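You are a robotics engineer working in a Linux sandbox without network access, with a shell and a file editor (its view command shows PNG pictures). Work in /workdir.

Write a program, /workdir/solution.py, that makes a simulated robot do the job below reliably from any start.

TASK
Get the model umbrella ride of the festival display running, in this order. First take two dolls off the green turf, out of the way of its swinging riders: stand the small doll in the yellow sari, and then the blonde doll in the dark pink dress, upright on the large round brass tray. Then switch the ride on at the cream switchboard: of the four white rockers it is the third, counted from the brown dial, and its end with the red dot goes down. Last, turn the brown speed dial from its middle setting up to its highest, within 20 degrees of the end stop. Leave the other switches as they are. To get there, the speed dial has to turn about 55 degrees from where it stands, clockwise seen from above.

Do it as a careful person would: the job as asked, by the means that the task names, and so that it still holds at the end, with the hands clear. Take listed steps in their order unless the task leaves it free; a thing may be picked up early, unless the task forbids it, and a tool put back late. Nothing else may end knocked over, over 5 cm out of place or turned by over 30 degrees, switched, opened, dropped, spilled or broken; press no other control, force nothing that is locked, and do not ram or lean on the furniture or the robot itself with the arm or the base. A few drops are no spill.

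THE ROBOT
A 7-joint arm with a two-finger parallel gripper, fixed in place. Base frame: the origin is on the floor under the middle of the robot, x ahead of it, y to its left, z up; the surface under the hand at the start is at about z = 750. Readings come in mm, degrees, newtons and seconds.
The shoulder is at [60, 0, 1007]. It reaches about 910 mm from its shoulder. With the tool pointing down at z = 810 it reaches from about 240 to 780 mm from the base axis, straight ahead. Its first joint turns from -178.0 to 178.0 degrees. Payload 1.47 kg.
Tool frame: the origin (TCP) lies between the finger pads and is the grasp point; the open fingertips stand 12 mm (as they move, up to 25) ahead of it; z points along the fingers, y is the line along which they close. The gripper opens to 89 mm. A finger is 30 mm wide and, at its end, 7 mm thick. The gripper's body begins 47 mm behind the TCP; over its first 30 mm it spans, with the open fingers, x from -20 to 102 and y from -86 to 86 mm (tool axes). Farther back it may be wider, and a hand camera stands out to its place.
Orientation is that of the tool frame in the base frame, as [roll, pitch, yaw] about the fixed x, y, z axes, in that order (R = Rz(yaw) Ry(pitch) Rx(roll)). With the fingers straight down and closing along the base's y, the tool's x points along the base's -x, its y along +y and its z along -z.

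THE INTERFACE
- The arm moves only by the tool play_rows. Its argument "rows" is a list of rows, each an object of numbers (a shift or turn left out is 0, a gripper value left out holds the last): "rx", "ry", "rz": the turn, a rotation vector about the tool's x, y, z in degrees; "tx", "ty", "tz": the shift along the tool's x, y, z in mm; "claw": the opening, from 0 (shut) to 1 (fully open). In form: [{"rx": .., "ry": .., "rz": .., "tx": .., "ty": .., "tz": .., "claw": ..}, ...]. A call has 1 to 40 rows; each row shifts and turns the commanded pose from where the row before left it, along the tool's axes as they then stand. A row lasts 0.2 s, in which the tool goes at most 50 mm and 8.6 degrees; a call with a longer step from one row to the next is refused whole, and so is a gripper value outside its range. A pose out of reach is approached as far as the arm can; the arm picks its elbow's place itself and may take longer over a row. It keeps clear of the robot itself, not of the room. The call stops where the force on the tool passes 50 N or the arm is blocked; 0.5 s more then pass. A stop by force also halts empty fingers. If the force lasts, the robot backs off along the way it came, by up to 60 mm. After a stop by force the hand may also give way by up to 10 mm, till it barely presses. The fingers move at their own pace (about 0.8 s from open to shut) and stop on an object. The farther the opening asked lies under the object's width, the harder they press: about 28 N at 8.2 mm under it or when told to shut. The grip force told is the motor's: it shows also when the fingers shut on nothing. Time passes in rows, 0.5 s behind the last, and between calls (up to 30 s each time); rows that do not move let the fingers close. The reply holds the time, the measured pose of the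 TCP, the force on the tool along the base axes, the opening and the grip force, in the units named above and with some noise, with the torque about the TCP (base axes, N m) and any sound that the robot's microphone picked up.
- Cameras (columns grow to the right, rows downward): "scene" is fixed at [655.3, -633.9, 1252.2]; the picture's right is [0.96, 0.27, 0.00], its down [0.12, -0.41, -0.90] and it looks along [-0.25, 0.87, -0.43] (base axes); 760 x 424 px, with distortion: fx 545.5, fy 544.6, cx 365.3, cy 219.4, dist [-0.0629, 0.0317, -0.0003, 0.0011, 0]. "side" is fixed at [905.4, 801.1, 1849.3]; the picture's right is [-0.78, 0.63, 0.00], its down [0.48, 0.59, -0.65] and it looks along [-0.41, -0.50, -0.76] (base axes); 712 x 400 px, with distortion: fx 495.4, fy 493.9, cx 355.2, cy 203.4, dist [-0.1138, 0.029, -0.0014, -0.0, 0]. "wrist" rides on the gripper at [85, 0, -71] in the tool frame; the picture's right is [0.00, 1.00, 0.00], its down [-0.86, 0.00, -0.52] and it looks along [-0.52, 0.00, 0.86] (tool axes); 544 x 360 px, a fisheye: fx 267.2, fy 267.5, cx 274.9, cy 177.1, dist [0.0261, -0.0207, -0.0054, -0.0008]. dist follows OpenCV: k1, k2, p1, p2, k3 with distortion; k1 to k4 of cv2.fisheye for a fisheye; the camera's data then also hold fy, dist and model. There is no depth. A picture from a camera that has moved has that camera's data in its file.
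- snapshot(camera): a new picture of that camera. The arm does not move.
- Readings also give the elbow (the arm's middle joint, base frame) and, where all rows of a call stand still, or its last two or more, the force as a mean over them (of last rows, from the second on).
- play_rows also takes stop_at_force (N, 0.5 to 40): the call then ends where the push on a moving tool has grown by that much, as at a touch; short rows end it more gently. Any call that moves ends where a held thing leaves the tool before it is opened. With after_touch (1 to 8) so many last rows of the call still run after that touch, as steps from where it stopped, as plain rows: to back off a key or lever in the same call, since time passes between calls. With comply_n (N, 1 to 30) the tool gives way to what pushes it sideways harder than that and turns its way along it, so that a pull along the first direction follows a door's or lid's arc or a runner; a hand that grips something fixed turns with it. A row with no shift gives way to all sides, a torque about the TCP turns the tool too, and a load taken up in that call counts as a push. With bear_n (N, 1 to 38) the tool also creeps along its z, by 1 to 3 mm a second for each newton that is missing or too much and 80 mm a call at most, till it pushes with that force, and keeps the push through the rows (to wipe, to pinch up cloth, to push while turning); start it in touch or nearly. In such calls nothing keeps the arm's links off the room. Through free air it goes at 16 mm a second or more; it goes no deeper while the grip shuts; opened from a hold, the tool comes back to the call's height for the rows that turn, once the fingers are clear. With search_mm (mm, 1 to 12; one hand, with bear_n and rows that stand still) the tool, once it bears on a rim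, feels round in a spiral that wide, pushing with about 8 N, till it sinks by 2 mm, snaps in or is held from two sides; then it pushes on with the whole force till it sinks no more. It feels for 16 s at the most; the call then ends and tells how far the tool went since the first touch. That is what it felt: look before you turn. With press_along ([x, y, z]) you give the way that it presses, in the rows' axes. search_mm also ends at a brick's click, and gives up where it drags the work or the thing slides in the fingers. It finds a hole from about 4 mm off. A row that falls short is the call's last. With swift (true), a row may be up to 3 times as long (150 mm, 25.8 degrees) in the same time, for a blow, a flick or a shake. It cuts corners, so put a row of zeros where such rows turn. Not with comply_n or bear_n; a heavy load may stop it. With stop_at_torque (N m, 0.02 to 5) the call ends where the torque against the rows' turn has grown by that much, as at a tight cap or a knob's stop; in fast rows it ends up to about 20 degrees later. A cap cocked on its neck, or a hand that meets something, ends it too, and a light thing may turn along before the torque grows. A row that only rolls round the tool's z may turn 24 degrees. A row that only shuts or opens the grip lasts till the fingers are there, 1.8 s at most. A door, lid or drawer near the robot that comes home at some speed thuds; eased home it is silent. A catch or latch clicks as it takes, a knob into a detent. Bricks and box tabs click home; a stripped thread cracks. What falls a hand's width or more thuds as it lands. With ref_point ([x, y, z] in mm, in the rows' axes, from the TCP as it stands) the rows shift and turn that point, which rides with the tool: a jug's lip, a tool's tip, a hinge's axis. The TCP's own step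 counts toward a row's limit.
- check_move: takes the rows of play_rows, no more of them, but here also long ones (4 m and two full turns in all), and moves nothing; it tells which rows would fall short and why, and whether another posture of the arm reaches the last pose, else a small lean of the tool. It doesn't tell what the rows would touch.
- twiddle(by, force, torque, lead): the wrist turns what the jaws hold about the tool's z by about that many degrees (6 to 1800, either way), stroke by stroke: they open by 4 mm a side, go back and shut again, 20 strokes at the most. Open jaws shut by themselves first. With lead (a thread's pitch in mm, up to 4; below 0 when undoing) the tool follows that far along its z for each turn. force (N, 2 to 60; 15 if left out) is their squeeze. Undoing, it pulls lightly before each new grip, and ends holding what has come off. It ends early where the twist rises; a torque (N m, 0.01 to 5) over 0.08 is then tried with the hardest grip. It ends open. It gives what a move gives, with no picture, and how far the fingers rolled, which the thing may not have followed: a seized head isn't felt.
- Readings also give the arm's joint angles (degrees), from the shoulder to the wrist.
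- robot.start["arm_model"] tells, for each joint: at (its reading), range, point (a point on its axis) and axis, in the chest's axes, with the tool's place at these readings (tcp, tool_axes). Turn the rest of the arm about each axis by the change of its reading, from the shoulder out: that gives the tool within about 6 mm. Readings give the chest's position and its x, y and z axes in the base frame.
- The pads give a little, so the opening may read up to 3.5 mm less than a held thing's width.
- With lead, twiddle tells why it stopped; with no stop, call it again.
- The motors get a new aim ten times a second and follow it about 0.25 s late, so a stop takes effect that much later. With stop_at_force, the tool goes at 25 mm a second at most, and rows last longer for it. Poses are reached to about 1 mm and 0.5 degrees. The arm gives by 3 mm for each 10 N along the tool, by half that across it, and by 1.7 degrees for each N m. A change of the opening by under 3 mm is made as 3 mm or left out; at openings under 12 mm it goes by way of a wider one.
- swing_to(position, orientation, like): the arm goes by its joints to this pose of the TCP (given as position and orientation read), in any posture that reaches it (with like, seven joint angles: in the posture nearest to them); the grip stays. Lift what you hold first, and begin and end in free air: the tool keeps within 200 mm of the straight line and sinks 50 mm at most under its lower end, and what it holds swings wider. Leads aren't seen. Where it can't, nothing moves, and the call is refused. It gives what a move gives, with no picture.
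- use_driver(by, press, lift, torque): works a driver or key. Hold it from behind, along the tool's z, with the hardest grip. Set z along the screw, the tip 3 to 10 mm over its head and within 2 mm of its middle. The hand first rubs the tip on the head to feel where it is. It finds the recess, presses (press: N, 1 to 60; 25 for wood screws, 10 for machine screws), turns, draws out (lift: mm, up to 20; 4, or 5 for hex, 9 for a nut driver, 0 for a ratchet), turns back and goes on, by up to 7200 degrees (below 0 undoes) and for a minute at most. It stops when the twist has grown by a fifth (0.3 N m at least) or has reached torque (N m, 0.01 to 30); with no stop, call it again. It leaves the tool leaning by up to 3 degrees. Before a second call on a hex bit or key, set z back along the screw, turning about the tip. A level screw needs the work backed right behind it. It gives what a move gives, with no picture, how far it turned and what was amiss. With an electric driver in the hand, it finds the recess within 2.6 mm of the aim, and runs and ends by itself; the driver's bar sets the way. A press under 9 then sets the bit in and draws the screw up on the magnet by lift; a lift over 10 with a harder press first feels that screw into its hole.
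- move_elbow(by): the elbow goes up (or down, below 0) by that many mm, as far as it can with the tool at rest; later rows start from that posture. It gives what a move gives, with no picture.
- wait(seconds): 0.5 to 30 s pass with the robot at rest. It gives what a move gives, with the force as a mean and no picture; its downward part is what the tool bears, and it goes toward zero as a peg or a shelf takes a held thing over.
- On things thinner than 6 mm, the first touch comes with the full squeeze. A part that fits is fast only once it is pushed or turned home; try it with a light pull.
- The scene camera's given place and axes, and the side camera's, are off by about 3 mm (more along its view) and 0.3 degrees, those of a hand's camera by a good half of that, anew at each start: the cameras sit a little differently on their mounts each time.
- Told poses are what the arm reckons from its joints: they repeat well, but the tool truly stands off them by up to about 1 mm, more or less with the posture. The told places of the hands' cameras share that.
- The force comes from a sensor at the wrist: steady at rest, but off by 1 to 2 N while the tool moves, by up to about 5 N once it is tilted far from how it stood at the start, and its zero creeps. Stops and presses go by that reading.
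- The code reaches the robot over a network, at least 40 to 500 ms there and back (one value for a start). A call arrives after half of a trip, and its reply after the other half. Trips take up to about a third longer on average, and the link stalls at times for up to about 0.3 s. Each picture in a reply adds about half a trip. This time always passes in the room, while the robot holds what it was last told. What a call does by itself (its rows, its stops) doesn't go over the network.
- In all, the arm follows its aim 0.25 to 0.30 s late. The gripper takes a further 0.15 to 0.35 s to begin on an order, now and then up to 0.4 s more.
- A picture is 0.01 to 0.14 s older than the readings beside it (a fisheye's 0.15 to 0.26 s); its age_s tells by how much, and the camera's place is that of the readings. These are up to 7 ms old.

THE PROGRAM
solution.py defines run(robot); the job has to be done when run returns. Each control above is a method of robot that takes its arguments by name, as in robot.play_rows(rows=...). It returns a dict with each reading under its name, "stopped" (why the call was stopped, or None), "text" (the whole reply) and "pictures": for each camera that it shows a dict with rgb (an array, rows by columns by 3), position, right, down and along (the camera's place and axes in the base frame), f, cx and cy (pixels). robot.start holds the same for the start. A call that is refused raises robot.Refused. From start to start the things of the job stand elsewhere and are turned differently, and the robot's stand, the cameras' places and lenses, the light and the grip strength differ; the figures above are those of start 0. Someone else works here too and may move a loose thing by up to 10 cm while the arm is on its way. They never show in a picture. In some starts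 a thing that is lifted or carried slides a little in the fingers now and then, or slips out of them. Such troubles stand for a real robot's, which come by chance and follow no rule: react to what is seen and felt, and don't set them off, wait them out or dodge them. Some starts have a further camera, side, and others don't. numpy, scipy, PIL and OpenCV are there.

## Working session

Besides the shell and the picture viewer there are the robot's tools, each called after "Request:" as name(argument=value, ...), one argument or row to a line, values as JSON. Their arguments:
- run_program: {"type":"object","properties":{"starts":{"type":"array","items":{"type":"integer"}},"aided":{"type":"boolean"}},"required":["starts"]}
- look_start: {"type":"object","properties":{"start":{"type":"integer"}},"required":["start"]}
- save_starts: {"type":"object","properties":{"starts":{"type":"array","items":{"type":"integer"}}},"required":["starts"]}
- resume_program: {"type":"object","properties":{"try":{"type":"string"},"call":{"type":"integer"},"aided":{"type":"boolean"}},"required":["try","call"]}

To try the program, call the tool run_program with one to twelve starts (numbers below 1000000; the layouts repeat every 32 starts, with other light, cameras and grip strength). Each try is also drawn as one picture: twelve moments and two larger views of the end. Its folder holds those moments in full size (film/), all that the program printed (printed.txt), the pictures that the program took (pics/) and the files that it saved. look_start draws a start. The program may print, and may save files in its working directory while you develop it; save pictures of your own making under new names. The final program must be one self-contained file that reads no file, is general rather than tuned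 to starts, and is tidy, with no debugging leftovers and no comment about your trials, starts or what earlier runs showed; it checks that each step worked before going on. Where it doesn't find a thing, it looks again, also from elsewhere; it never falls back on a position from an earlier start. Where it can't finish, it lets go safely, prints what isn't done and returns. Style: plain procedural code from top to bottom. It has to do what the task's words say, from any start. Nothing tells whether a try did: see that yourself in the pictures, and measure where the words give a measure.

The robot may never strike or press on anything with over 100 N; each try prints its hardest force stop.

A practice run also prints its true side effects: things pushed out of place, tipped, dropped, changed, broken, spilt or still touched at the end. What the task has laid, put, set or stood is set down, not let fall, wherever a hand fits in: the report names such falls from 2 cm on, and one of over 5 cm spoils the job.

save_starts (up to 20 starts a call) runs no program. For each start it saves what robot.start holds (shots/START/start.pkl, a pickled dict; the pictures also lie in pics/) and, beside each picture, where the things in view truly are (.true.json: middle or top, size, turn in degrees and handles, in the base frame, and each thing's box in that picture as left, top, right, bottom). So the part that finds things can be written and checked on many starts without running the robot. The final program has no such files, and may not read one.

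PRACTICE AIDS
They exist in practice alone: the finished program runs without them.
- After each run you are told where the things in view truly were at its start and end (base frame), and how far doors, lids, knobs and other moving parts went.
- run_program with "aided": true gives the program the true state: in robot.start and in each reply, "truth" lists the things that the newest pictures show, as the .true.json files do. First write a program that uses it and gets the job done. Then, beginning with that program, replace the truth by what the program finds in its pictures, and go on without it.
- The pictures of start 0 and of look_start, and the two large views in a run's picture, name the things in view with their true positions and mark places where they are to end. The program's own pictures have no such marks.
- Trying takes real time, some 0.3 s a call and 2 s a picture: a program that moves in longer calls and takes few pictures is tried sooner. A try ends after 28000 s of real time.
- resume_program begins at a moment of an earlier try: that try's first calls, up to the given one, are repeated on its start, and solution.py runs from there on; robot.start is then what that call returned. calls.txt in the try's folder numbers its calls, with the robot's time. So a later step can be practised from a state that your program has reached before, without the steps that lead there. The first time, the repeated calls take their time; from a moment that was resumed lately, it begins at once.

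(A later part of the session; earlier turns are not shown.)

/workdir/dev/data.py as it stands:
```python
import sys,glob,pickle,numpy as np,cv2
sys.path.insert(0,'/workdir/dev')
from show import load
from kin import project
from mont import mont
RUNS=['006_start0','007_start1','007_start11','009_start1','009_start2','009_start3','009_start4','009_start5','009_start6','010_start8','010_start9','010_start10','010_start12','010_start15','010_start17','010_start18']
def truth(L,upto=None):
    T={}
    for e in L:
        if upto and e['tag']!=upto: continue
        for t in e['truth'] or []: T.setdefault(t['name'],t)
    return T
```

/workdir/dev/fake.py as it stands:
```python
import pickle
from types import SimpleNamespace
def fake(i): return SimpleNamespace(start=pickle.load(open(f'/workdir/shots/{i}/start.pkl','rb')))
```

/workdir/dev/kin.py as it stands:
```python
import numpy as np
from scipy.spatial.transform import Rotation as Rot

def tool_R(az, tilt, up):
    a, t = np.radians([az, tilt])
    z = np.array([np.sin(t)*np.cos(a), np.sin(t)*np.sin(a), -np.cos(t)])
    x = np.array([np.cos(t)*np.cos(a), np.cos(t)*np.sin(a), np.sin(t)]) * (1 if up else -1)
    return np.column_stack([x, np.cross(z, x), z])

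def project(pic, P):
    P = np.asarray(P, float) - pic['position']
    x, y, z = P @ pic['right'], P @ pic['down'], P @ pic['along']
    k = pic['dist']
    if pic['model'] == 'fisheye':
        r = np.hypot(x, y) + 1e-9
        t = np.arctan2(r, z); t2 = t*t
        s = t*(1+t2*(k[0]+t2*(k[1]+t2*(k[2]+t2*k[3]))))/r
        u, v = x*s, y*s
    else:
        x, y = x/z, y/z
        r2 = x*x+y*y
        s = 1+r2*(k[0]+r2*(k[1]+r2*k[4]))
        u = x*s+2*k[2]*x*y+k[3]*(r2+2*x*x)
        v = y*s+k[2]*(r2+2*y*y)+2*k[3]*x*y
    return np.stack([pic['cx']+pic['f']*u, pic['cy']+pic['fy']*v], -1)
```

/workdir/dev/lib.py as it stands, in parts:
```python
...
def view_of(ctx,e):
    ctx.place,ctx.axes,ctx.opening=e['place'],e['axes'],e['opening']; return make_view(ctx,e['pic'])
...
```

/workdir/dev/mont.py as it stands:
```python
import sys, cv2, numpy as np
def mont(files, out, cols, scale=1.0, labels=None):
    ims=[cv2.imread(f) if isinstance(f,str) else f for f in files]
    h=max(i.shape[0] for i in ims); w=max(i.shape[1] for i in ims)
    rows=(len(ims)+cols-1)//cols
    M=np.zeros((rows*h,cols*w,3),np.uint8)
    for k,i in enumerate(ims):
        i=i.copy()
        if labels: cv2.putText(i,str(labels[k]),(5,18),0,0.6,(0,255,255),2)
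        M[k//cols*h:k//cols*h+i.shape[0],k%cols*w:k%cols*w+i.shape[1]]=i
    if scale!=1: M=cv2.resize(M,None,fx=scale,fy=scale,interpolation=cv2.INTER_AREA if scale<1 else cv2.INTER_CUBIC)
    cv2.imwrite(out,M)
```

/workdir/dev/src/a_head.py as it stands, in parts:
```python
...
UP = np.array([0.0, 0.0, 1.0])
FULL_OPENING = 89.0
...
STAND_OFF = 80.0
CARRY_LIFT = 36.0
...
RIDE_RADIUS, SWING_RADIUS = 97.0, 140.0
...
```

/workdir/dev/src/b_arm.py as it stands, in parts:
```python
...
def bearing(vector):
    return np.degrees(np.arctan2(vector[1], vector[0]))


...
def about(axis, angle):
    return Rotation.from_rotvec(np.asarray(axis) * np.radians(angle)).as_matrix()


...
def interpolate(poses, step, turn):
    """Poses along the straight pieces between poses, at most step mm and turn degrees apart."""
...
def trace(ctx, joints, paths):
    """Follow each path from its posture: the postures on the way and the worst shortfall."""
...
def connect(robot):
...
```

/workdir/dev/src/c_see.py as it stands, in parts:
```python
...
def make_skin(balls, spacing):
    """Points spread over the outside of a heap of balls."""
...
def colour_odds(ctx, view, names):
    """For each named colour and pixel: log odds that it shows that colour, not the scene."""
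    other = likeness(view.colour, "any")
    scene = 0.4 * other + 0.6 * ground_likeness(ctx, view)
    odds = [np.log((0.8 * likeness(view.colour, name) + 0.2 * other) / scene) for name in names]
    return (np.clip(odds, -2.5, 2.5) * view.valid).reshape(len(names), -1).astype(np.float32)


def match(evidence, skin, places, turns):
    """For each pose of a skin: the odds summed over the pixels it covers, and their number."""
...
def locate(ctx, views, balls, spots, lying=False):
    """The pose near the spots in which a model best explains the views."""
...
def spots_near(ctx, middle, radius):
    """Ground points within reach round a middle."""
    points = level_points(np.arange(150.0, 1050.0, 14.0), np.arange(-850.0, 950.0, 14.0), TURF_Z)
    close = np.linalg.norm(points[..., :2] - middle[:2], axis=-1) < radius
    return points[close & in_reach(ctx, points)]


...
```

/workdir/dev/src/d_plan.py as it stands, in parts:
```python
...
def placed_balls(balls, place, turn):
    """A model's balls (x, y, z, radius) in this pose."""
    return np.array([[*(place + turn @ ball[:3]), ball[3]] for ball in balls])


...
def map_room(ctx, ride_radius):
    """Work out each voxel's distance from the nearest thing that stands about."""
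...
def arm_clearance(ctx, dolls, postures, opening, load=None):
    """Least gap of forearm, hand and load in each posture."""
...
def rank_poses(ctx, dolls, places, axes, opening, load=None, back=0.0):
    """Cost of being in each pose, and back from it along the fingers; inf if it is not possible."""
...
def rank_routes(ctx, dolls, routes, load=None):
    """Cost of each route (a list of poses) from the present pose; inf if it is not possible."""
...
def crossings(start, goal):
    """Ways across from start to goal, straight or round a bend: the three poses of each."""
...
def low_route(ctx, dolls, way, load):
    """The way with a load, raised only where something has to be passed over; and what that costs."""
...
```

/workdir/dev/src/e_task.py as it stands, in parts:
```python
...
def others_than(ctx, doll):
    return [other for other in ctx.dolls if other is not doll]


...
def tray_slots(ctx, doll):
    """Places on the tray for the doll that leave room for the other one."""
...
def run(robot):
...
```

```bash
cd /workdir; for s in 1 2 3 6 7; do echo "=== $s"; cat runs/015_start$s/log.txt | cut -c1-210; done
```

```text
=== 1
  27.4   find_tray -> [317.0, 358.0, 754.0]
  27.4   sighting -> pose([656. 616. 841.] y-156 t0 q1.97 tot11530) [ye 656,614,756 y-142 t0]
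  27.4   sighting -> pose([848. 292. 841.] y167 t0 q1.94 tot17418) [bl 849,289,756 y164 t0]
  27.4 survey -> None tcp[622.0, -260.0, 1199.0] w88.9 g0.1 Fz1.2 cpu7
  27.4     plan_grasp -> az-154 tilt50 [ye 656,614,756 y-142 t0]
  42.9     sighting -> pose([656. 616. 841.] y-148 t0 q1.89 tot7774) [ye 656,614,756 y-142 t0]
  45.8     sighting -> pose([656. 614. 841.] y-151 t0 q1.91 tot19516) [ye 656,614,756 y-142 t0]
  51.2   approach -> True tcp[654.0, 612.0, 888.0] w88.9 g0.1 Fz0.2 [ye 656,614,756 y-142 t0]
  56.0     ! call38 stopped in row 2: the held thing left the tool; the commanded pose is  heard=None z=886.8 F=[0.7, 0.6, -0.4] w=47.9 [ye 658,612,756 y-142 t1][bl 849,289,756 y164 t0]
  58.0     ! call39 stopped in row 2: the held thing left the tool; the commanded pose is  heard=None z=887.3 F=[1.0, 1.5, 1.2] w=47.9 [ye 659,612,756 y-147 t1][bl 849,289,756 y164 t0]
  65.7   close_on -> True tcp[655.0, 611.0, 887.0] w31.8 g16.1 Fz0.9 [ye 660,611,756 y-155 t1]
  74.6     let_go -> None tcp[599.0, 584.0, 975.0] w88.9 g0.1 Fz1.0
  74.6   set_down -> None tcp[599.0, 584.0, 975.0] w88.9 g0.1 Fz1.0 [ye 659,623,756 y-164 t0]
  74.6 take -> False tcp[599.0, 584.0, 975.0] w88.9 g0.1 Fz1.0 [ye 659,623,756 y-164 t0]
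  79.7   look_at -> view10
  84.3   look_at -> view11
  84.3   sighting -> pose([660. 624. 841.] y-174 t0 q2.00 tot15495) [ye 659,623,756 y-164 t0]
  84.3 find_again -> None tcp[462.0, 696.0, 985.0] w88.9 g0.2 Fz0.7 [ye 659,623,756 y-164 t0]
  84.3     plan_grasp -> az-154 tilt60 [ye 659,623,756 y-164 t0]
  88.7     sighting -> pose([659. 624. 841.] y-175 t0 q2.04 tot9380) [ye 659,623,756 y-164 t0]
  91.5     sighting -> pose([660. 623. 841.] y175 t0 q2.07 tot24837) [ye 659,623,756 y-164 t0]
  97.0   approach -> True tcp[656.0, 623.0, 889.0] w88.9 g0.0 Fz0.8 [ye 659,623,756 y-164 t0]
 110.7   close_on -> True tcp[657.0, 622.0, 889.0] w30.4 g13.3 Fz0.7 [ye 662,620,757 y-165 t1]
 113.8 take -> True tcp[657.0, 623.0, 925.0] w30.8 g13.7 Fz-0.4 [ye 662,620,794 y-165 t1]
 123.2 carry -> True tcp[289.0, 398.0, 922.0] w30.8 g13.1 Fz0.2 [ye 289,392,791 y135 t1]
 124.3 find_tray -> [320.0, 358.0, 754.0]
 136.8   let_go -> None tcp[232.0, 436.0, 925.0] w88.9 g0.0 Fz1.0
 136.8 set_down -> None tcp[232.0, 436.0, 925.0] w88.9 g0.0 Fz1.0 [ye 291,392,754 y130 t0]
 142.8   look_at -> view15
 151.0   look_at -> view16
 151.0   sighting -> pose([291. 393. 839.] y125 t0 q1.29 tot10525) [ye 291,392,754 y130 t0]
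 151.0 find_again -> None tcp[329.0, 195.0, 985.0] w88.9 g0.1 Fz0.2 [ye 291,392,754 y130 t0]
 151.0     plan_grasp -> az-120 tilt70 [bl 849,289,756 y164 t0]
 159.5     sighting -> pose([849. 291. 841.] y164 t0 q2.07 tot13571) [bl 849,289,756 y164 t0]
 162.3     sighting -> pose([849. 292. 841.] y167 t0 q2.14 tot37087) [bl 849,289,756 y164 t0]
 167.5   approach -> True tcp[857.0, 288.0, 901.0] w88.9 g0.0 Fz0.8 [bl 849,289,756 y164 t0]
 176.2   close_on -> True tcp[857.0, 288.0, 902.0] w58.1 g25.4 Fz3.5 [bl 848,287,755 y172 t2]
 179.2 take -> True tcp[857.0, 288.0, 937.0] w58.1 g25.4 Fz0.0 [bl 848,287,790 y172 t2]
 193.5 carry -> True tcp[355.0, 318.0, 936.0] w58.1 g25.3 Fz-0.3 [bl 347,313,789 y-157 t2]
 194.6 find_tray -> [311.0, 358.0, 754.0]
 200.6   ! call133 stopped in row 19: the force on the tool changed by as much as was ask heard=None z=900.2 F=[1.5, 0.4, 0.7] w=58.1 [ye 291,392,754 y130 t0][bl 348,313,753 y-157 t2]
 206.5   let_go -> None tcp[356.0, 243.0, 928.0] w86.8 g0.1 Fz0.2
 206.5 set_down -> None tcp[356.0, 243.0, 928.0] w86.8 g0.1 Fz0.2 [bl 348,315,754 y-156 t0]
 210.3   look_at -> view20
 218.3   look_at -> view21
 218.3   sighting -> pose([348. 316. 839.] y-154 t0 q1.21 tot10752) [bl 348,315,754 y-156 t0]
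 218.3 find_again -> None tcp[198.0, 363.0, 1045.0] w86.8 g0.1 Fz0.1 [bl 348,315,754 y-156 t0]
 226.5   look_at -> view22
 226.5   close_dial -> [576.8, -94.5, 818.0]
 226.5   find_marks -> [589.5, 70.5, 810.0]
 226.5 read_board -> [589.5, 70.5, 810.0]
 238.1   ! call170 stopped in row 10: the force on the tool changed by as much as was ask heard=None z=838.2 F=[-0.1, 0.4, 0.9] w=0.0 [ye 291,392,754 y130 t0][bl 348,315,754 y-156 t0]
 240.0   ! call172 None heard=click z=832.9 F=[0.3, -0.4, 0.8] w=0.0 [ye 291,392,754 y130 t0][bl 348,315,754 y-156 t0]
 244.2 press_rocker -> None tcp[596.0, 71.0, 908.0] w88.9 g0.1 Fz0.2
 249.3   look_at -> view23
 251.9 ride_turns -> True
 258.3   look_at -> view26
 258.3   close_dial -> [577.7, -92.2, 818.0]
 258.3 read_dial -> 1.0
 275.7 twist_dial -> None tcp[570.0, -86.0, 889.0] w88.9 g0.1 Fz0.1
 279.5   look_at -> view27
 279.5   close_dial -> [577.2, -92.0, 818.0]
 279.5 read_dial -> -53.0
 282.6 withdraw -> None tcp[481.0, -88.0, 1181.0] w88.9 g0.0 Fz0.7
=== 2
  24.1   find_tray -> [305.0, -194.0, 754.0]
  24.1   sighting -> pose([622. 314. 841.] y-40 t0 q1.72 tot11156) [ye 622,311,756 y-40 t0]
  24.1   sighting -> pose([ 886. -120.  841.] y-26 t0 q1.90 tot15544) [bl 883,-120,756 y-26 t0]
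  24.1 survey -> None tcp[622.0, -260.0, 1199.0] w88.7 g0.0 Fz-0.2 cpu9
  24.1     plan_grasp -> az-141 tilt30 [ye 622,311,756 y-40 t0]
  39.0     sighting -> pose([622. 312. 841.] y-44 t0 q1.39 tot4944) [ye 622,311,756 y-40 t0]
  41.4     sighting -> pose([621. 312. 841.] y-43 t0 q1.44 tot12850) [ye 622,311,756 y-40 t0]
  46.4   approach -> True tcp[624.0, 312.0, 888.0] w88.7 g0.0 Fz-0.1 [ye 622,311,756 y-40 t0]
  58.6   close_on -> True tcp[624.0, 311.0, 889.0] w34.7 g14.3 Fz3.5 [ye 622,312,755 y-37 t2]
  61.4 take -> True tcp[624.0, 312.0, 924.0] w34.7 g14.2 Fz-1.0 [ye 623,313,790 y-37 t1]
  72.9 carry -> True tcp[280.0, -230.0, 924.0] w34.7 g14.0 Fz-0.9 [ye 277,-230,790 y-22 t2]
  74.0 find_tray -> [302.0, -191.0, 754.0]
  85.5   let_go -> None tcp[256.0, -262.0, 956.0] w88.7 g0.1 Fz-0.1
  85.5 set_down -> None tcp[256.0, -262.0, 956.0] w88.7 g0.1 Fz-0.1 [ye 269,-230,754 y-20 t0]
  92.1   look_at -> view11
  96.2   look_at -> view12
  96.2   sighting -> pose([ 273. -229.  839.] y-15 t0 q0.68 tot5221) [ye 269,-230,754 y-20 t0]
  96.2 find_again -> None tcp[242.0, -84.0, 1045.0] w88.7 g0.0 Fz0.0 [ye 269,-230,754 y-20 t0]
  96.2     plan_grasp -> az-178 tilt40 [bl 883,-120,756 y-26 t0]
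 102.5     sighting -> pose([ 884. -119.  841.] y-26 t0 q1.63 tot7020) [bl 883,-120,756 y-26 t0]
 105.0     sighting -> pose([ 883. -120.  841.] y-28 t0 q1.70 tot20717) [bl 883,-120,756 y-26 t0]
 110.3   approach -> True tcp[876.0, -114.0, 901.0] w88.7 g0.1 Fz-0.3 [bl 883,-120,756 y-26 t0]
 119.1   close_on -> True tcp[876.0, -114.0, 902.0] w58.5 g27.1 Fz-0.1 [bl 884,-118,756 y-26 t1]
 121.9 take -> True tcp[877.0, -114.0, 937.0] w58.5 g26.9 Fz-1.0 [bl 884,-118,791 y-26 t1]
 136.1 carry -> True tcp[333.0, -150.0, 936.0] w58.5 g26.8 Fz-0.8 [bl 325,-150,790 y-176 t1]
 137.2 find_tray -> [305.0, -197.0, 754.0]
 143.1   ! call91 stopped in row 19: the force on the tool changed by as much as was ask heard=None z=899.5 F=[0.2, 0.2, 0.1] w=58.5 [ye 269,-230,754 y-20 t0][bl 326,-150,753 y-176 t1]
 149.3   let_go -> None tcp[376.0, -122.0, 961.0] w88.4 g0.0 Fz0.0
 149.3 set_down -> None tcp[376.0, -122.0, 961.0] w88.4 g0.0 Fz0.0 [bl 326,-147,754 y-177 t0]
 154.1   look_at -> view16
 159.0   look_at -> view17
 159.0   sighting -> None [bl 326,-147,754 y-177 t0]
 165.3   look_at -> view18
 165.3   sighting -> None [bl 326,-147,754 y-177 t0]
 171.0   withdraw -> None tcp[389.0, -278.0, 1180.0] w88.4 g0.1 Fz-0.3
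 193.2   sighting -> None [bl 326,-147,754 y-177 t0] cpu9
 193.2   withdraw -> None tcp[621.0, -260.0, 1199.0] w88.4 g0.1 Fz-0.3
 225.6 find_again RAISED Trouble('no way to [ 372. -180. 1173.] (it found no way there; nothing moved)')
=== 3
  26.1   find_tray -> [371.0, 136.0, 754.0]
  26.1   sighting -> pose([543. 530. 841.] y-81 t0 q1.85 tot10381) [ye 544,532,756 y-77 t0]
  26.1   sighting -> pose([872. 309. 841.] y133 t0 q2.02 tot16976) [bl 876,310,756 y134 t0]
  26.1 survey -> None tcp[621.0, -261.0, 1199.0] w88.9 g0.1 Fz0.3 cpu8
  26.1     plan_grasp -> az-133 tilt30 [ye 544,532,756 y-77 t0]
  40.7     sighting -> pose([544. 530. 841.] y-81 t0 q1.62 tot5612) [ye 544,532,756 y-77 t0]
  43.7     sighting -> pose([546. 530. 841.] y-79 t0 q1.54 tot13798) [ye 544,532,756 y-77 t0]
  49.7   approach -> True tcp[549.0, 528.0, 888.0] w88.9 g0.1 Fz0.1 [ye 544,532,756 y-77 t0]
  62.1   close_on -> True tcp[549.0, 528.0, 889.0] w33.9 g15.1 Fz-0.1 [ye 545,532,756 y-81 t1]
  65.0 take -> True tcp[548.0, 528.0, 925.0] w33.5 g14.9 Fz-1.1 [ye 544,532,792 y-81 t1]
  72.9 carry -> True tcp[367.0, 179.0, 923.0] w33.5 g15.3 Fz-0.7 [ye 369,184,790 y-156 t1]
  73.9 find_tray -> [368.0, 136.0, 754.0]
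  79.9   ! call52 stopped in row 19: the force on the tool passed its limit at 50 N (the heard=None z=886.6 F=[1.3, -0.2, -0.8] w=32.4 [ye 370,186,753 y-162 t4][bl 876,310,756 y134 t0]
  85.6   let_go -> None tcp[332.0, 198.0, 956.0] w88.9 g0.0 Fz-0.2
  85.6 set_down -> None tcp[332.0, 198.0, 956.0] w88.9 g0.0 Fz-0.2 [ye 374,191,754 y-157 t0]
  91.0   look_at -> view11
  95.2   look_at -> view12
  95.2   sighting -> pose([374. 190. 839.] y-166 t0 q1.54 tot11520) [ye 374,191,754 y-157 t0]
  95.2 find_again -> None tcp[282.0, 48.0, 1044.0] w88.9 g0.0 Fz0.1 [ye 374,191,754 y-157 t0]
  95.2     plan_grasp -> az-120 tilt70 [bl 876,310,756 y134 t0]
 103.0     sighting -> pose([875. 310. 841.] y134 t0 q2.02 tot13954) [bl 876,310,756 y134 t0]
 105.8     sighting -> pose([876. 310. 841.] y134 t0 q2.08 tot37576) [bl 876,310,756 y134 t0]
 110.7   approach -> True tcp[874.0, 297.0, 904.0] w88.9 g0.1 Fz-0.1 [bl 876,310,756 y134 t0]
 116.2   close_on -> True tcp[874.0, 296.0, 905.0] w71.4 g26.8 Fz2.3 [bl 880,308,756 y134 t1]
 119.2 take -> True tcp[874.0, 296.0, 939.0] w69.0 g27.3 Fz-1.3 [bl 882,306,784 y137 t5]
 119.2 carry RAISED Trouble('there is no clear way to carry the blonde doll')
=== 6
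  25.5   find_tray -> [299.0, 106.0, 754.0]
  25.5   sighting -> pose([610. 335. 841.] y121 t0 q1.91 tot11995) [ye 609,333,756 y124 t0]
  25.5   sighting -> pose([782.   7. 841.] y37 t0 q1.97 tot18705) [bl 779,6,756 y38 t0]
  25.5 survey -> None tcp[622.0, -260.0, 1199.0] w88.8 g0.1 Fz1.2 cpu8
  25.5     plan_grasp -> az-138 tilt30 [ye 609,333,756 y124 t0]
  39.5     sighting -> pose([608. 337. 841.] y138 t0 q1.58 tot5491) [ye 609,333,756 y124 t0]
  42.3     sighting -> pose([608. 336. 841.] y119 t0 q1.60 tot14203) [ye 609,333,756 y124 t0]
  47.5   approach -> True tcp[606.0, 338.0, 889.0] w88.8 g0.1 Fz-0.3 [ye 609,333,756 y124 t0]
  52.6     ! call38 stopped in row 2: the held thing left the tool; the commanded pose is  heard=None z=888.7 F=[1.6, -0.8, -0.5] w=51.1 [ye 605,332,756 y123 t2][bl 779,6,756 y38 t0]
  60.2   close_on -> True tcp[605.0, 338.0, 888.0] w34.8 g14.8 Fz-0.3 [ye 604,333,756 y121 t2]
  63.0 take -> True tcp[605.0, 338.0, 924.0] w34.8 g13.7 Fz-1.4 [ye 604,333,792 y121 t2]
  72.1 carry -> True tcp[294.0, 149.0, 922.0] w34.8 g13.7 Fz-1.2 [ye 299,148,790 y-149 t2]
  73.2 find_tray -> [296.0, 103.0, 754.0]
  84.7   let_go -> None tcp[320.0, 119.0, 954.0] w88.8 g0.1 Fz-0.7
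  84.7 set_down -> None tcp[320.0, 119.0, 954.0] w88.8 g0.1 Fz-0.7 [ye 308,150,754 y-149 t0]
  89.6   look_at -> view11
  97.0     withdraw RAISED Trouble('the arm did not get to [ 267.  -53. 1180.] (None)')
  97.0   look_at RAISED Trouble('the arm did not get to [ 267.  -53. 1180.] (None)')
  97.0 find_again RAISED Trouble('the arm did not get to [ 267.  -53. 1180.] (None)')
=== 7
  33.0   find_tray -> [338.0, 130.0, 754.0]
  33.0   sighting -> pose([628. 542. 841.] y135 t0 q1.93 tot13418) [ye 629,541,756 y128 t0]
  33.0   sighting -> pose([865. 140. 841.] y-34 t0 q2.05 tot20250) [bl 865,137,756 y-35 t0]
  33.0 survey -> None tcp[623.0, -261.0, 1199.0] w88.8 g0.1 Fz0.2 cpu8
  33.0     plan_grasp -> az-196 tilt50 [ye 629,541,756 y128 t0]
  49.6     sighting -> pose([630. 542. 841.] y127 t0 q2.06 tot8681) [ye 629,541,756 y128 t0]
  53.1     sighting -> pose([630. 542. 841.] y132 t0 q2.13 tot22112) [ye 629,541,756 y128 t0]
  59.1   approach -> True tcp[627.0, 544.0, 888.0] w88.8 g0.1 Fz0.5 [ye 629,541,756 y128 t0]
  76.2   close_on -> True tcp[627.0, 544.0, 889.0] w25.6 g16.1 Fz2.7 [ye 629,540,755 y128 t1]
  79.6 take -> True tcp[627.0, 544.0, 924.0] w25.6 g16.2 Fz-0.6 [ye 629,539,791 y128 t1]
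  92.0 carry -> True tcp[319.0, 175.0, 922.0] w25.6 g16.3 Fz-0.8 [ye 316,171,789 y68 t1]
  93.3 find_tray -> [341.0, 127.0, 754.0]
 100.0   ! call54 stopped in row 19: the force on the tool changed by as much as was ask heard=None z=887.0 F=[0.0, 0.2, -0.2] w=25.6 [ye 316,171,753 y68 t1][bl 865,137,756 y-35 t0]
 109.2   let_go -> None tcp[304.0, 236.0, 938.0] w88.8 g0.1 Fz0.0
 109.2 set_down -> None tcp[304.0, 236.0, 938.0] w88.8 g0.1 Fz0.0 [ye 320,170,754 y67 t0]
 117.7   look_at -> view11
 123.2   look_at -> view12
 123.2   sighting -> pose([322. 172. 839.] y75 t0 q1.39 tot10607) [ye 320,170,754 y67 t0]
 123.2 find_again -> None tcp[286.0, 24.0, 1044.0] w88.8 g0.1 Fz0.1 [ye 320,170,754 y67 t0]
 123.2     plan_grasp -> az-190 tilt40 [bl 865,137,756 y-35 t0]
 131.4     sighting -> pose([866. 138. 841.] y-35 t0 q1.87 tot7981) [bl 865,137,756 y-35 t0]
 135.7     sighting -> pose([867. 138. 841.] y-36 t0 q1.96 tot23578) [bl 865,137,756 y-35 t0]
 142.5   approach -> True tcp[863.0, 142.0, 900.0] w88.8 g0.1 Fz0.2 [bl 865,137,756 y-35 t0]
 152.8   close_on -> True tcp[863.0, 143.0, 901.0] w57.9 g27.3 Fz0.5 [bl 866,138,756 y-35 t1]
 156.1 take -> True tcp[862.0, 143.0, 937.0] w58.4 g27.7 Fz-0.6 [bl 858,140,780 y-35 t8]
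 167.1 carry -> True tcp[352.0, 79.0, 935.0] w58.4 g27.8 Fz-0.3 [bl 355,74,778 y70 t7]
 168.4 find_tray -> [338.0, 127.0, 754.0]
 174.1   ! call103 stopped in row 16: the force on the tool changed by as much as was ask heard=None z=907.6 F=[0.0, -0.1, 0.7] w=58.4 [ye 320,170,754 y67 t0][bl 355,74,751 y70 t6]
 180.5   let_go -> None tcp[356.0, 26.0, 969.0] w88.8 g0.1 Fz0.2
 180.5 set_down -> None tcp[356.0, 26.0, 969.0] w88.8 g0.1 Fz0.2 [bl 226,-62,713 y-57 t98]
 185.1   look_at -> view16
 190.2   look_at -> view17
 190.2   sighting -> None [bl 229,-61,712 y-57 t99]
 197.2   look_at -> view18
 197.2   sighting -> None [bl 229,-61,712 y-57 t99]
 203.2   withdraw -> None tcp[355.0, 312.0, 1180.0] w88.8 g0.0 Fz0.4
 233.7   sighting -> pose([233. -60. 778.] y-59 t92 q1.28 tot14587) [bl 229,-61,712 y-57 t99] cpu8
 233.7 find_again -> None tcp[621.0, -260.0, 1199.0] w88.8 g0.0 Fz0.3 [bl 229,-61,712 y-57 t99] cpu13
```

```bash
cd /workdir; cat dev/show.py dev/lib.py; ls runs/015_start7 runs/015_start7/film; python dev/show.py runs/015_start7 13,14,15,16,17,18 3 1
```

```text
import sys,pickle,cv2,numpy as np
sys.path.insert(0,'/workdir/dev')
from mont import mont
def load(run): return pickle.load(open(f'/workdir/runs/{run}/log.pkl','rb'))
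if __name__=='__main__':
    L=load(sys.argv[1]); tags=sys.argv[2].split(',')
    S=[e for e in L if any(t in e['tag'] for t in tags)]
    mont([e['pic']['rgb'][...,::-1].copy() for e in S],'/workdir/dev/t.png',int(sys.argv[3]),float(sys.argv[4]) if len(sys.argv)>4 else 1,[e['tag'] for e in S])
import sys,time,os; sys.path.insert(0,'/workdir/dev')
from data import load,RUNS,truth,mont
from fake import fake
for f in ('a_head','b_arm','c_see','d_plan','e_task'): exec(compile(open(f'/workdir/dev/src/{f}.py').read(),f,'exec'))
def view_of(ctx,e):
    ctx.place,ctx.axes,ctx.opening=e['place'],e['axes'],e['opening']; return make_view(ctx,e['pic'])
def setup(r):
    L=load(r); n=int(r.split('start')[1])%32; ctx=connect(fake(n if n<20 else 0))
    V=[view_of(ctx,e) for e in L if e['tag']=='survey']; balance_white(ctx,V); ctx.turf=map_turf(V); ctx.tray=find_tray(V)
    return L,ctx,V
def err(f,t): return (f.place[:2]-t['centre'][:2]).round(1).tolist(), round(wrap(bearing(f.turn[:,0])-t['yaw'])), round(f.fitness,2), round(f.pixels)
runs/015_start7:
calls.txt
ctx.pkl
film
film.png
log.pkl
log.txt
pics
printed.txt
solution.py

runs/015_start7/film:
00_0s.png
01_17s.png
02_29s.png
03_53s.png
04_70s.png
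05_92s.png
06_107s.png
07_125s.png
08_151s.png
09_180s.png
10_201s.png
11_234s.pngTraceback (most recent call last):
  File "/workdir/dev/show.py", line 6, in <module>
    L=load(sys.argv[1]); tags=sys.argv[2].split(',')
  File "/workdir/dev/show.py", line 4, in load
    def load(run): return pickle.load(open(f'/workdir/runs/{run}/log.pkl','rb'))
                                      ~~~~^^^^^^^^^^^^^^^^^^^^^^^^^^^^^^^^^^^^^
FileNotFoundError: [Errno 2] No such file or directory: '/workdir/runs/runs/015_start7/log.pkl'
```

View /workdir/runs/015_start7/film.png

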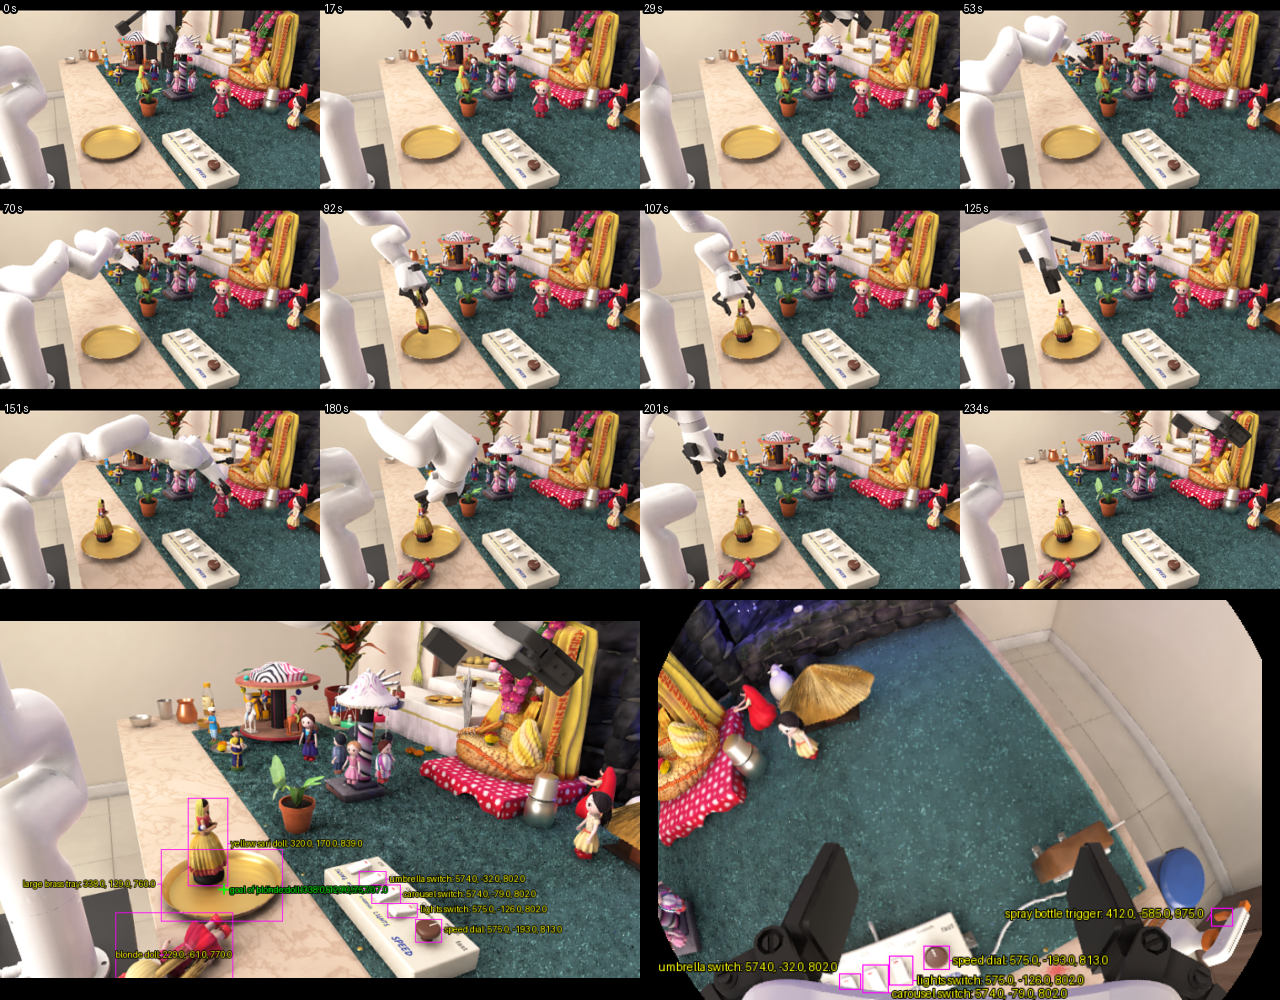

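```bash
cd /workdir; cat > dev/show.py <<'E'
import sys,pickle,cv2,numpy as np
sys.path.insert(0,'/workdir/dev')
from mont import mont
def load(run): return pickle.load(open(f'/workdir/runs/{run}/log.pkl','rb'))
if __name__=='__main__':
    # args: cols scale RUN:i,j ...
    I=[];T=[]
    for a in sys.argv[3:]:
        r,t=a.split(':'); L=load(r)
        for i in t.split(','): I.append(L[int(i)]['pic']['rgb'][...,::-1].copy()); T.append(f'{r} {i}')
    mont(I,'/workdir/dev/t.png',int(sys.argv[1]),float(sys.argv[2]),T)
E
cat dev/data.py | head -20; python dev/show.py 3 1 015_start7:15,10 015_start1:19,14 015_start2:15,16,17,18,10
```

```text
import sys,glob,pickle,numpy as np,cv2
sys.path.insert(0,'/workdir/dev')
from show import load
from kin import project
from mont import mont
RUNS=['006_start0','007_start1','007_start11','009_start1','009_start2','009_start3','009_start4','009_start5','009_start6','010_start8','010_start9','010_start10','010_start12','010_start15','010_start17','010_start18']
def truth(L,upto=None):
    T={}
    for e in L:
        if upto and e['tag']!=upto: continue
        for t in e['truth'] or []: T.setdefault(t['name'],t)
    return T
```

View /workdir/dev/t.png

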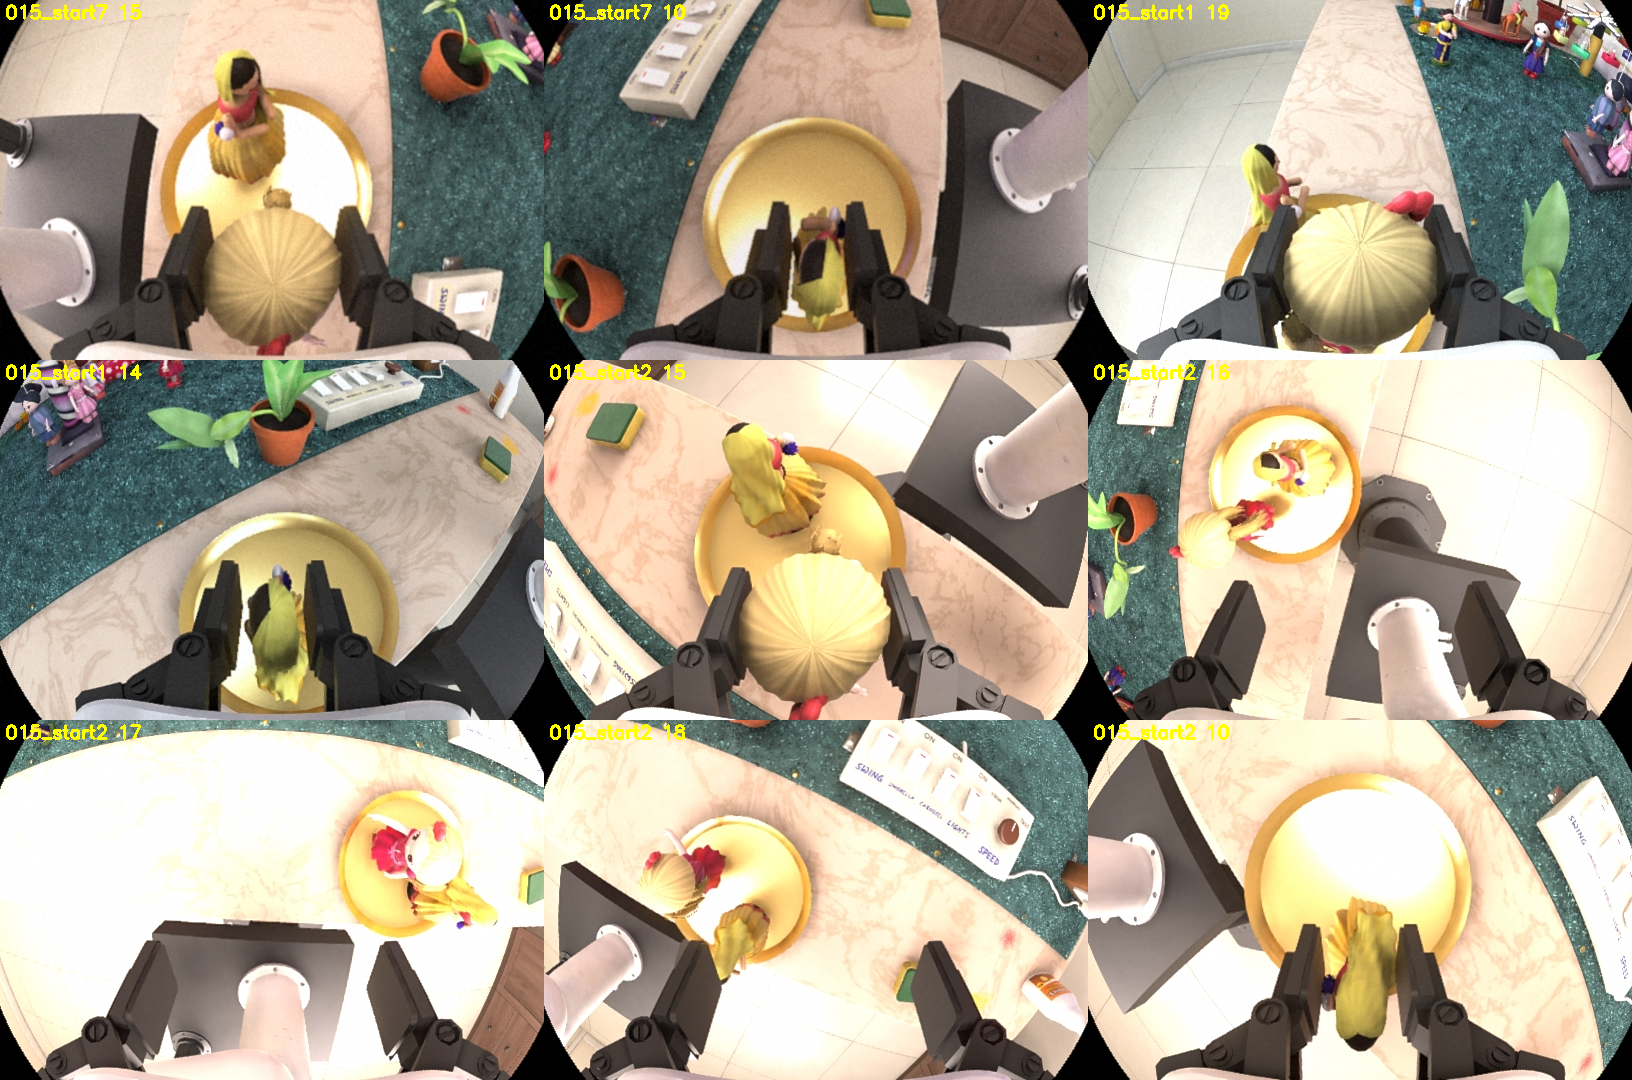

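```bash
cd /workdir; cat dev/fake.py; tail -n 75 runs/015_start6/calls.txt | cut -c1-150 | awk 'NR<12 || NR>66'; cat > dev/lib2.py <<'E'
from lib import *
import pickle
def restore(run):
    n=int(run.split('start')[1])%32; ctx=connect(fake(n if n<20 else 0))
    vars(ctx).update(pickle.load(open(f'/workdir/runs/{run}/ctx.pkl','rb'))); map_room(ctx,RIDE_RADIUS)
    return load(run),ctx
E
cat > dev/t6.py <<'E'
from lib2 import *
np.set_printoptions(precision=1,suppress=True,linewidth=200)
L,ctx=restore('015_start6')
print(ctx.robot.start['arm_model']['range'])
print(ctx.place,ctx.joints,L[11]['place'],bearing(L[11]['axes'][:,1])-90,np.degrees(np.arccos(-L[11]['axes'][2,2])))
L,ctx=restore('015_start3'); doll=ctx.dolls[1]
others, load = others_than(ctx, doll), placed_balls(doll.balls, ctx.held.place, ctx.held.turn)
slots=tray_slots(ctx,doll); print(slots,ctx.joints)
axes = np.array([about(UP, turn) @ ctx.axes for turn in range(-180, 180, 15) for _ in slots])
places = np.tile(slots, (24, 1)) - axes @ ctx.held.place
costs = rank_poses(ctx, others, places, axes, FULL_OPENING, load, back=STAND_OFF); print(costs.reshape(24,3).T)
for k in np.argsort(costs)[:6]:
    R=[low_route(ctx, others, way, load)[0] for way in crossings((ctx.place, ctx.axes), (places[k] + CARRY_LIFT * UP, axes[k]))]
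    paths = [interpolate([(ctx.place, ctx.axes)] + route, 25.0, 5.0) for route in R]
    postures, short = trace(ctx, np.tile(ctx.joints, (len(paths), 1)), paths)
    gaps = arm_clearance(ctx, others, postures, ctx.opening, load)
    print(k//3*15-180,rank_routes(ctx,others,R,load),short,gaps.min(1))
E
cd dev; python t6.py
```

```text
import pickle
from types import SimpleNamespace
def fake(i): return SimpleNamespace(start=pickle.load(open(f'/workdir/shots/{i}/start.pkl','rb')))
59 89.6 s wait
60 89.7 s snapshot
61 90.1 s check_move
62 90.2 s check_move
63 90.2 s check_move
64 90.3 s check_move
65 90.4 s check_move
66 90.5 s check_move
67 90.6 s check_move
68 90.7 s check_move
69 90.7 s check_move
125 95.6 s check_move
126 95.7 s check_move
127 95.8 s check_move
128 95.9 s check_move
129 95.9 s check_move
130 96.0 s check_move
131 96.1 s check_move
132 96.2 s check_move
133 97.0 s play_rows
[[-175.0, 175.0], [-116.0, 118.0], [-175.0, 175.0], [-3.0, 181.0], [-175.0, 175.0], [-95.0, 178.0], [-175.0, 175.0]]
[267.2 -53.2 987.1] [ -56.8  -41.3  -13.2  161.5   40.6   95.1 -129.9] [267.2 -53.2 984.8] -124.27355326477138 60.20019991149476
[array([351.3,  90. , 754. ]), array([368.2,  86.1, 754. ]), array([385.5,  88.1, 754. ])] [174.6 -88.8 -98.   34.2 -23.   35.2 -66.3]
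[[ inf  inf  inf  inf  inf 30.   inf  inf  inf  inf  inf  inf  inf  5.   1.9  4.8 10.  24.9 20.5 10.1 11.9  inf  inf  inf]
 [ inf  inf  inf  inf  inf  inf  inf  inf  inf  inf  inf  inf 23.2  5.   1.7  2.1  5.8 10.7 20.7 12.3 11.1  inf  inf  inf]
 [ inf  inf  inf  inf  inf  inf  inf  inf  inf  inf  inf  inf  7.4  2.4  1.9  1.9  3.2  7.8 18.1 21.7 13.6  inf  inf  inf]]
30 [inf inf inf inf inf inf inf] [39.7 39.7 39.7 39.7 39.7 39.7 39.7] [ 24.9  25.4  25.7  15.7  25.7 -15.   25.7]
30 [inf inf inf inf inf inf inf] [39.7 39.7 39.7 39.7 39.7 39.7 39.7] [ 25.7  21.2  23.6  15.8  22.2 -15.8  25.7]
45 [inf inf inf inf inf inf inf] [39.7 39.7 39.7 39.7 39.7 39.7 39.7] [ 25.7  22.5  24.7  21.1  21.6 -10.   25.7]
30 [inf inf inf inf inf inf inf] [39.7 39.7 39.7 39.7 39.7 39.7 39.7] [ 25.7  24.7  25.7  14.7  25.7 -15.1  25.7]
45 [inf inf inf inf inf inf inf] [39.7 39.7 39.7 39.7 39.7 39.7 39.7] [25.4 25.7 25.7 20.9 25.7 -9.8 25.7]
15 [inf inf inf inf inf inf inf] [39.7 39.7 39.7 39.7 39.7 39.7 39.7] [ 25.7  18.6  24.1   8.5  22.8 -20.   25.7]
```

```bash
cd /workdir; cat > dev/t7.py <<'E'
from lib2 import *
np.set_printoptions(precision=2,suppress=True,linewidth=200)
L,ctx=restore('015_start2'); print(ctx.gains)
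doll=ctx.dolls[1]; P=np.array([326,-147,754.]); R=about(UP,-177)
fine=make_skin(doll.balls,5.0); I=[]
for i in (16,17,18):
    v=view_of(ctx,L[i]); odds=colour_odds(ctx,v,fine.names)
    for k,n in enumerate(fine.names):
        o=odds*0; o[k]=odds[k]; one=odds*0; one[k]=v.valid.ravel()
        a=match([(v,o)],fine,P[None],R[None])[0]; b=match([(v,one)],fine,P[None],R[None])[0]; print(i,n,a/b,b)
        I.append(cv2.applyColorMap(((odds[k].reshape(360,544)+2.5)*51).astype(np.uint8),cv2.COLORMAP_JET))
mont(I,'t.png',3,0.8,[str(i) for i in range(9)])
V=[view_of(ctx,L[i]) for i in (16,17,18)]
for n in (2,3):
  for ly in (0,1):
    p=locate(ctx,V[:n],doll.balls,spots_near(ctx,P,130),ly); print(p.place,p.turn[:,2],p.fitness,p.total)
E
cd dev; python t7.py
```

```text
[0.94 1.   1.06]
16 hair [-1.39] [3126.76]
16 red [-0.13] [776.21]
16 skin [-2.5] [17.79]
17 hair [-2.11] [2140.99]
17 red [1.95] [1266.52]
17 skin [-1.32] [943.69]
18 hair [-0.4] [2797.48]
18 red [1.5] [1104.15]
18 skin [-1.05] [358.52]
[ 332. -147.  754.] [0. 0. 1.] -0.7687707405701998 -6619.58154296875
[ 162.1  -115.42  879.09] [-0.37 -0.64 -0.67] 0.11330661170789881 597.5358171463013
[ 114. -163.  750.] [0. 0. 1.] -0.10865795127125186 -489.09473419189453
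[ 125.7  -219.84  860.51] [ 0.14  0.8  -0.59] 0.1298560892104246 827.5864334106445
```

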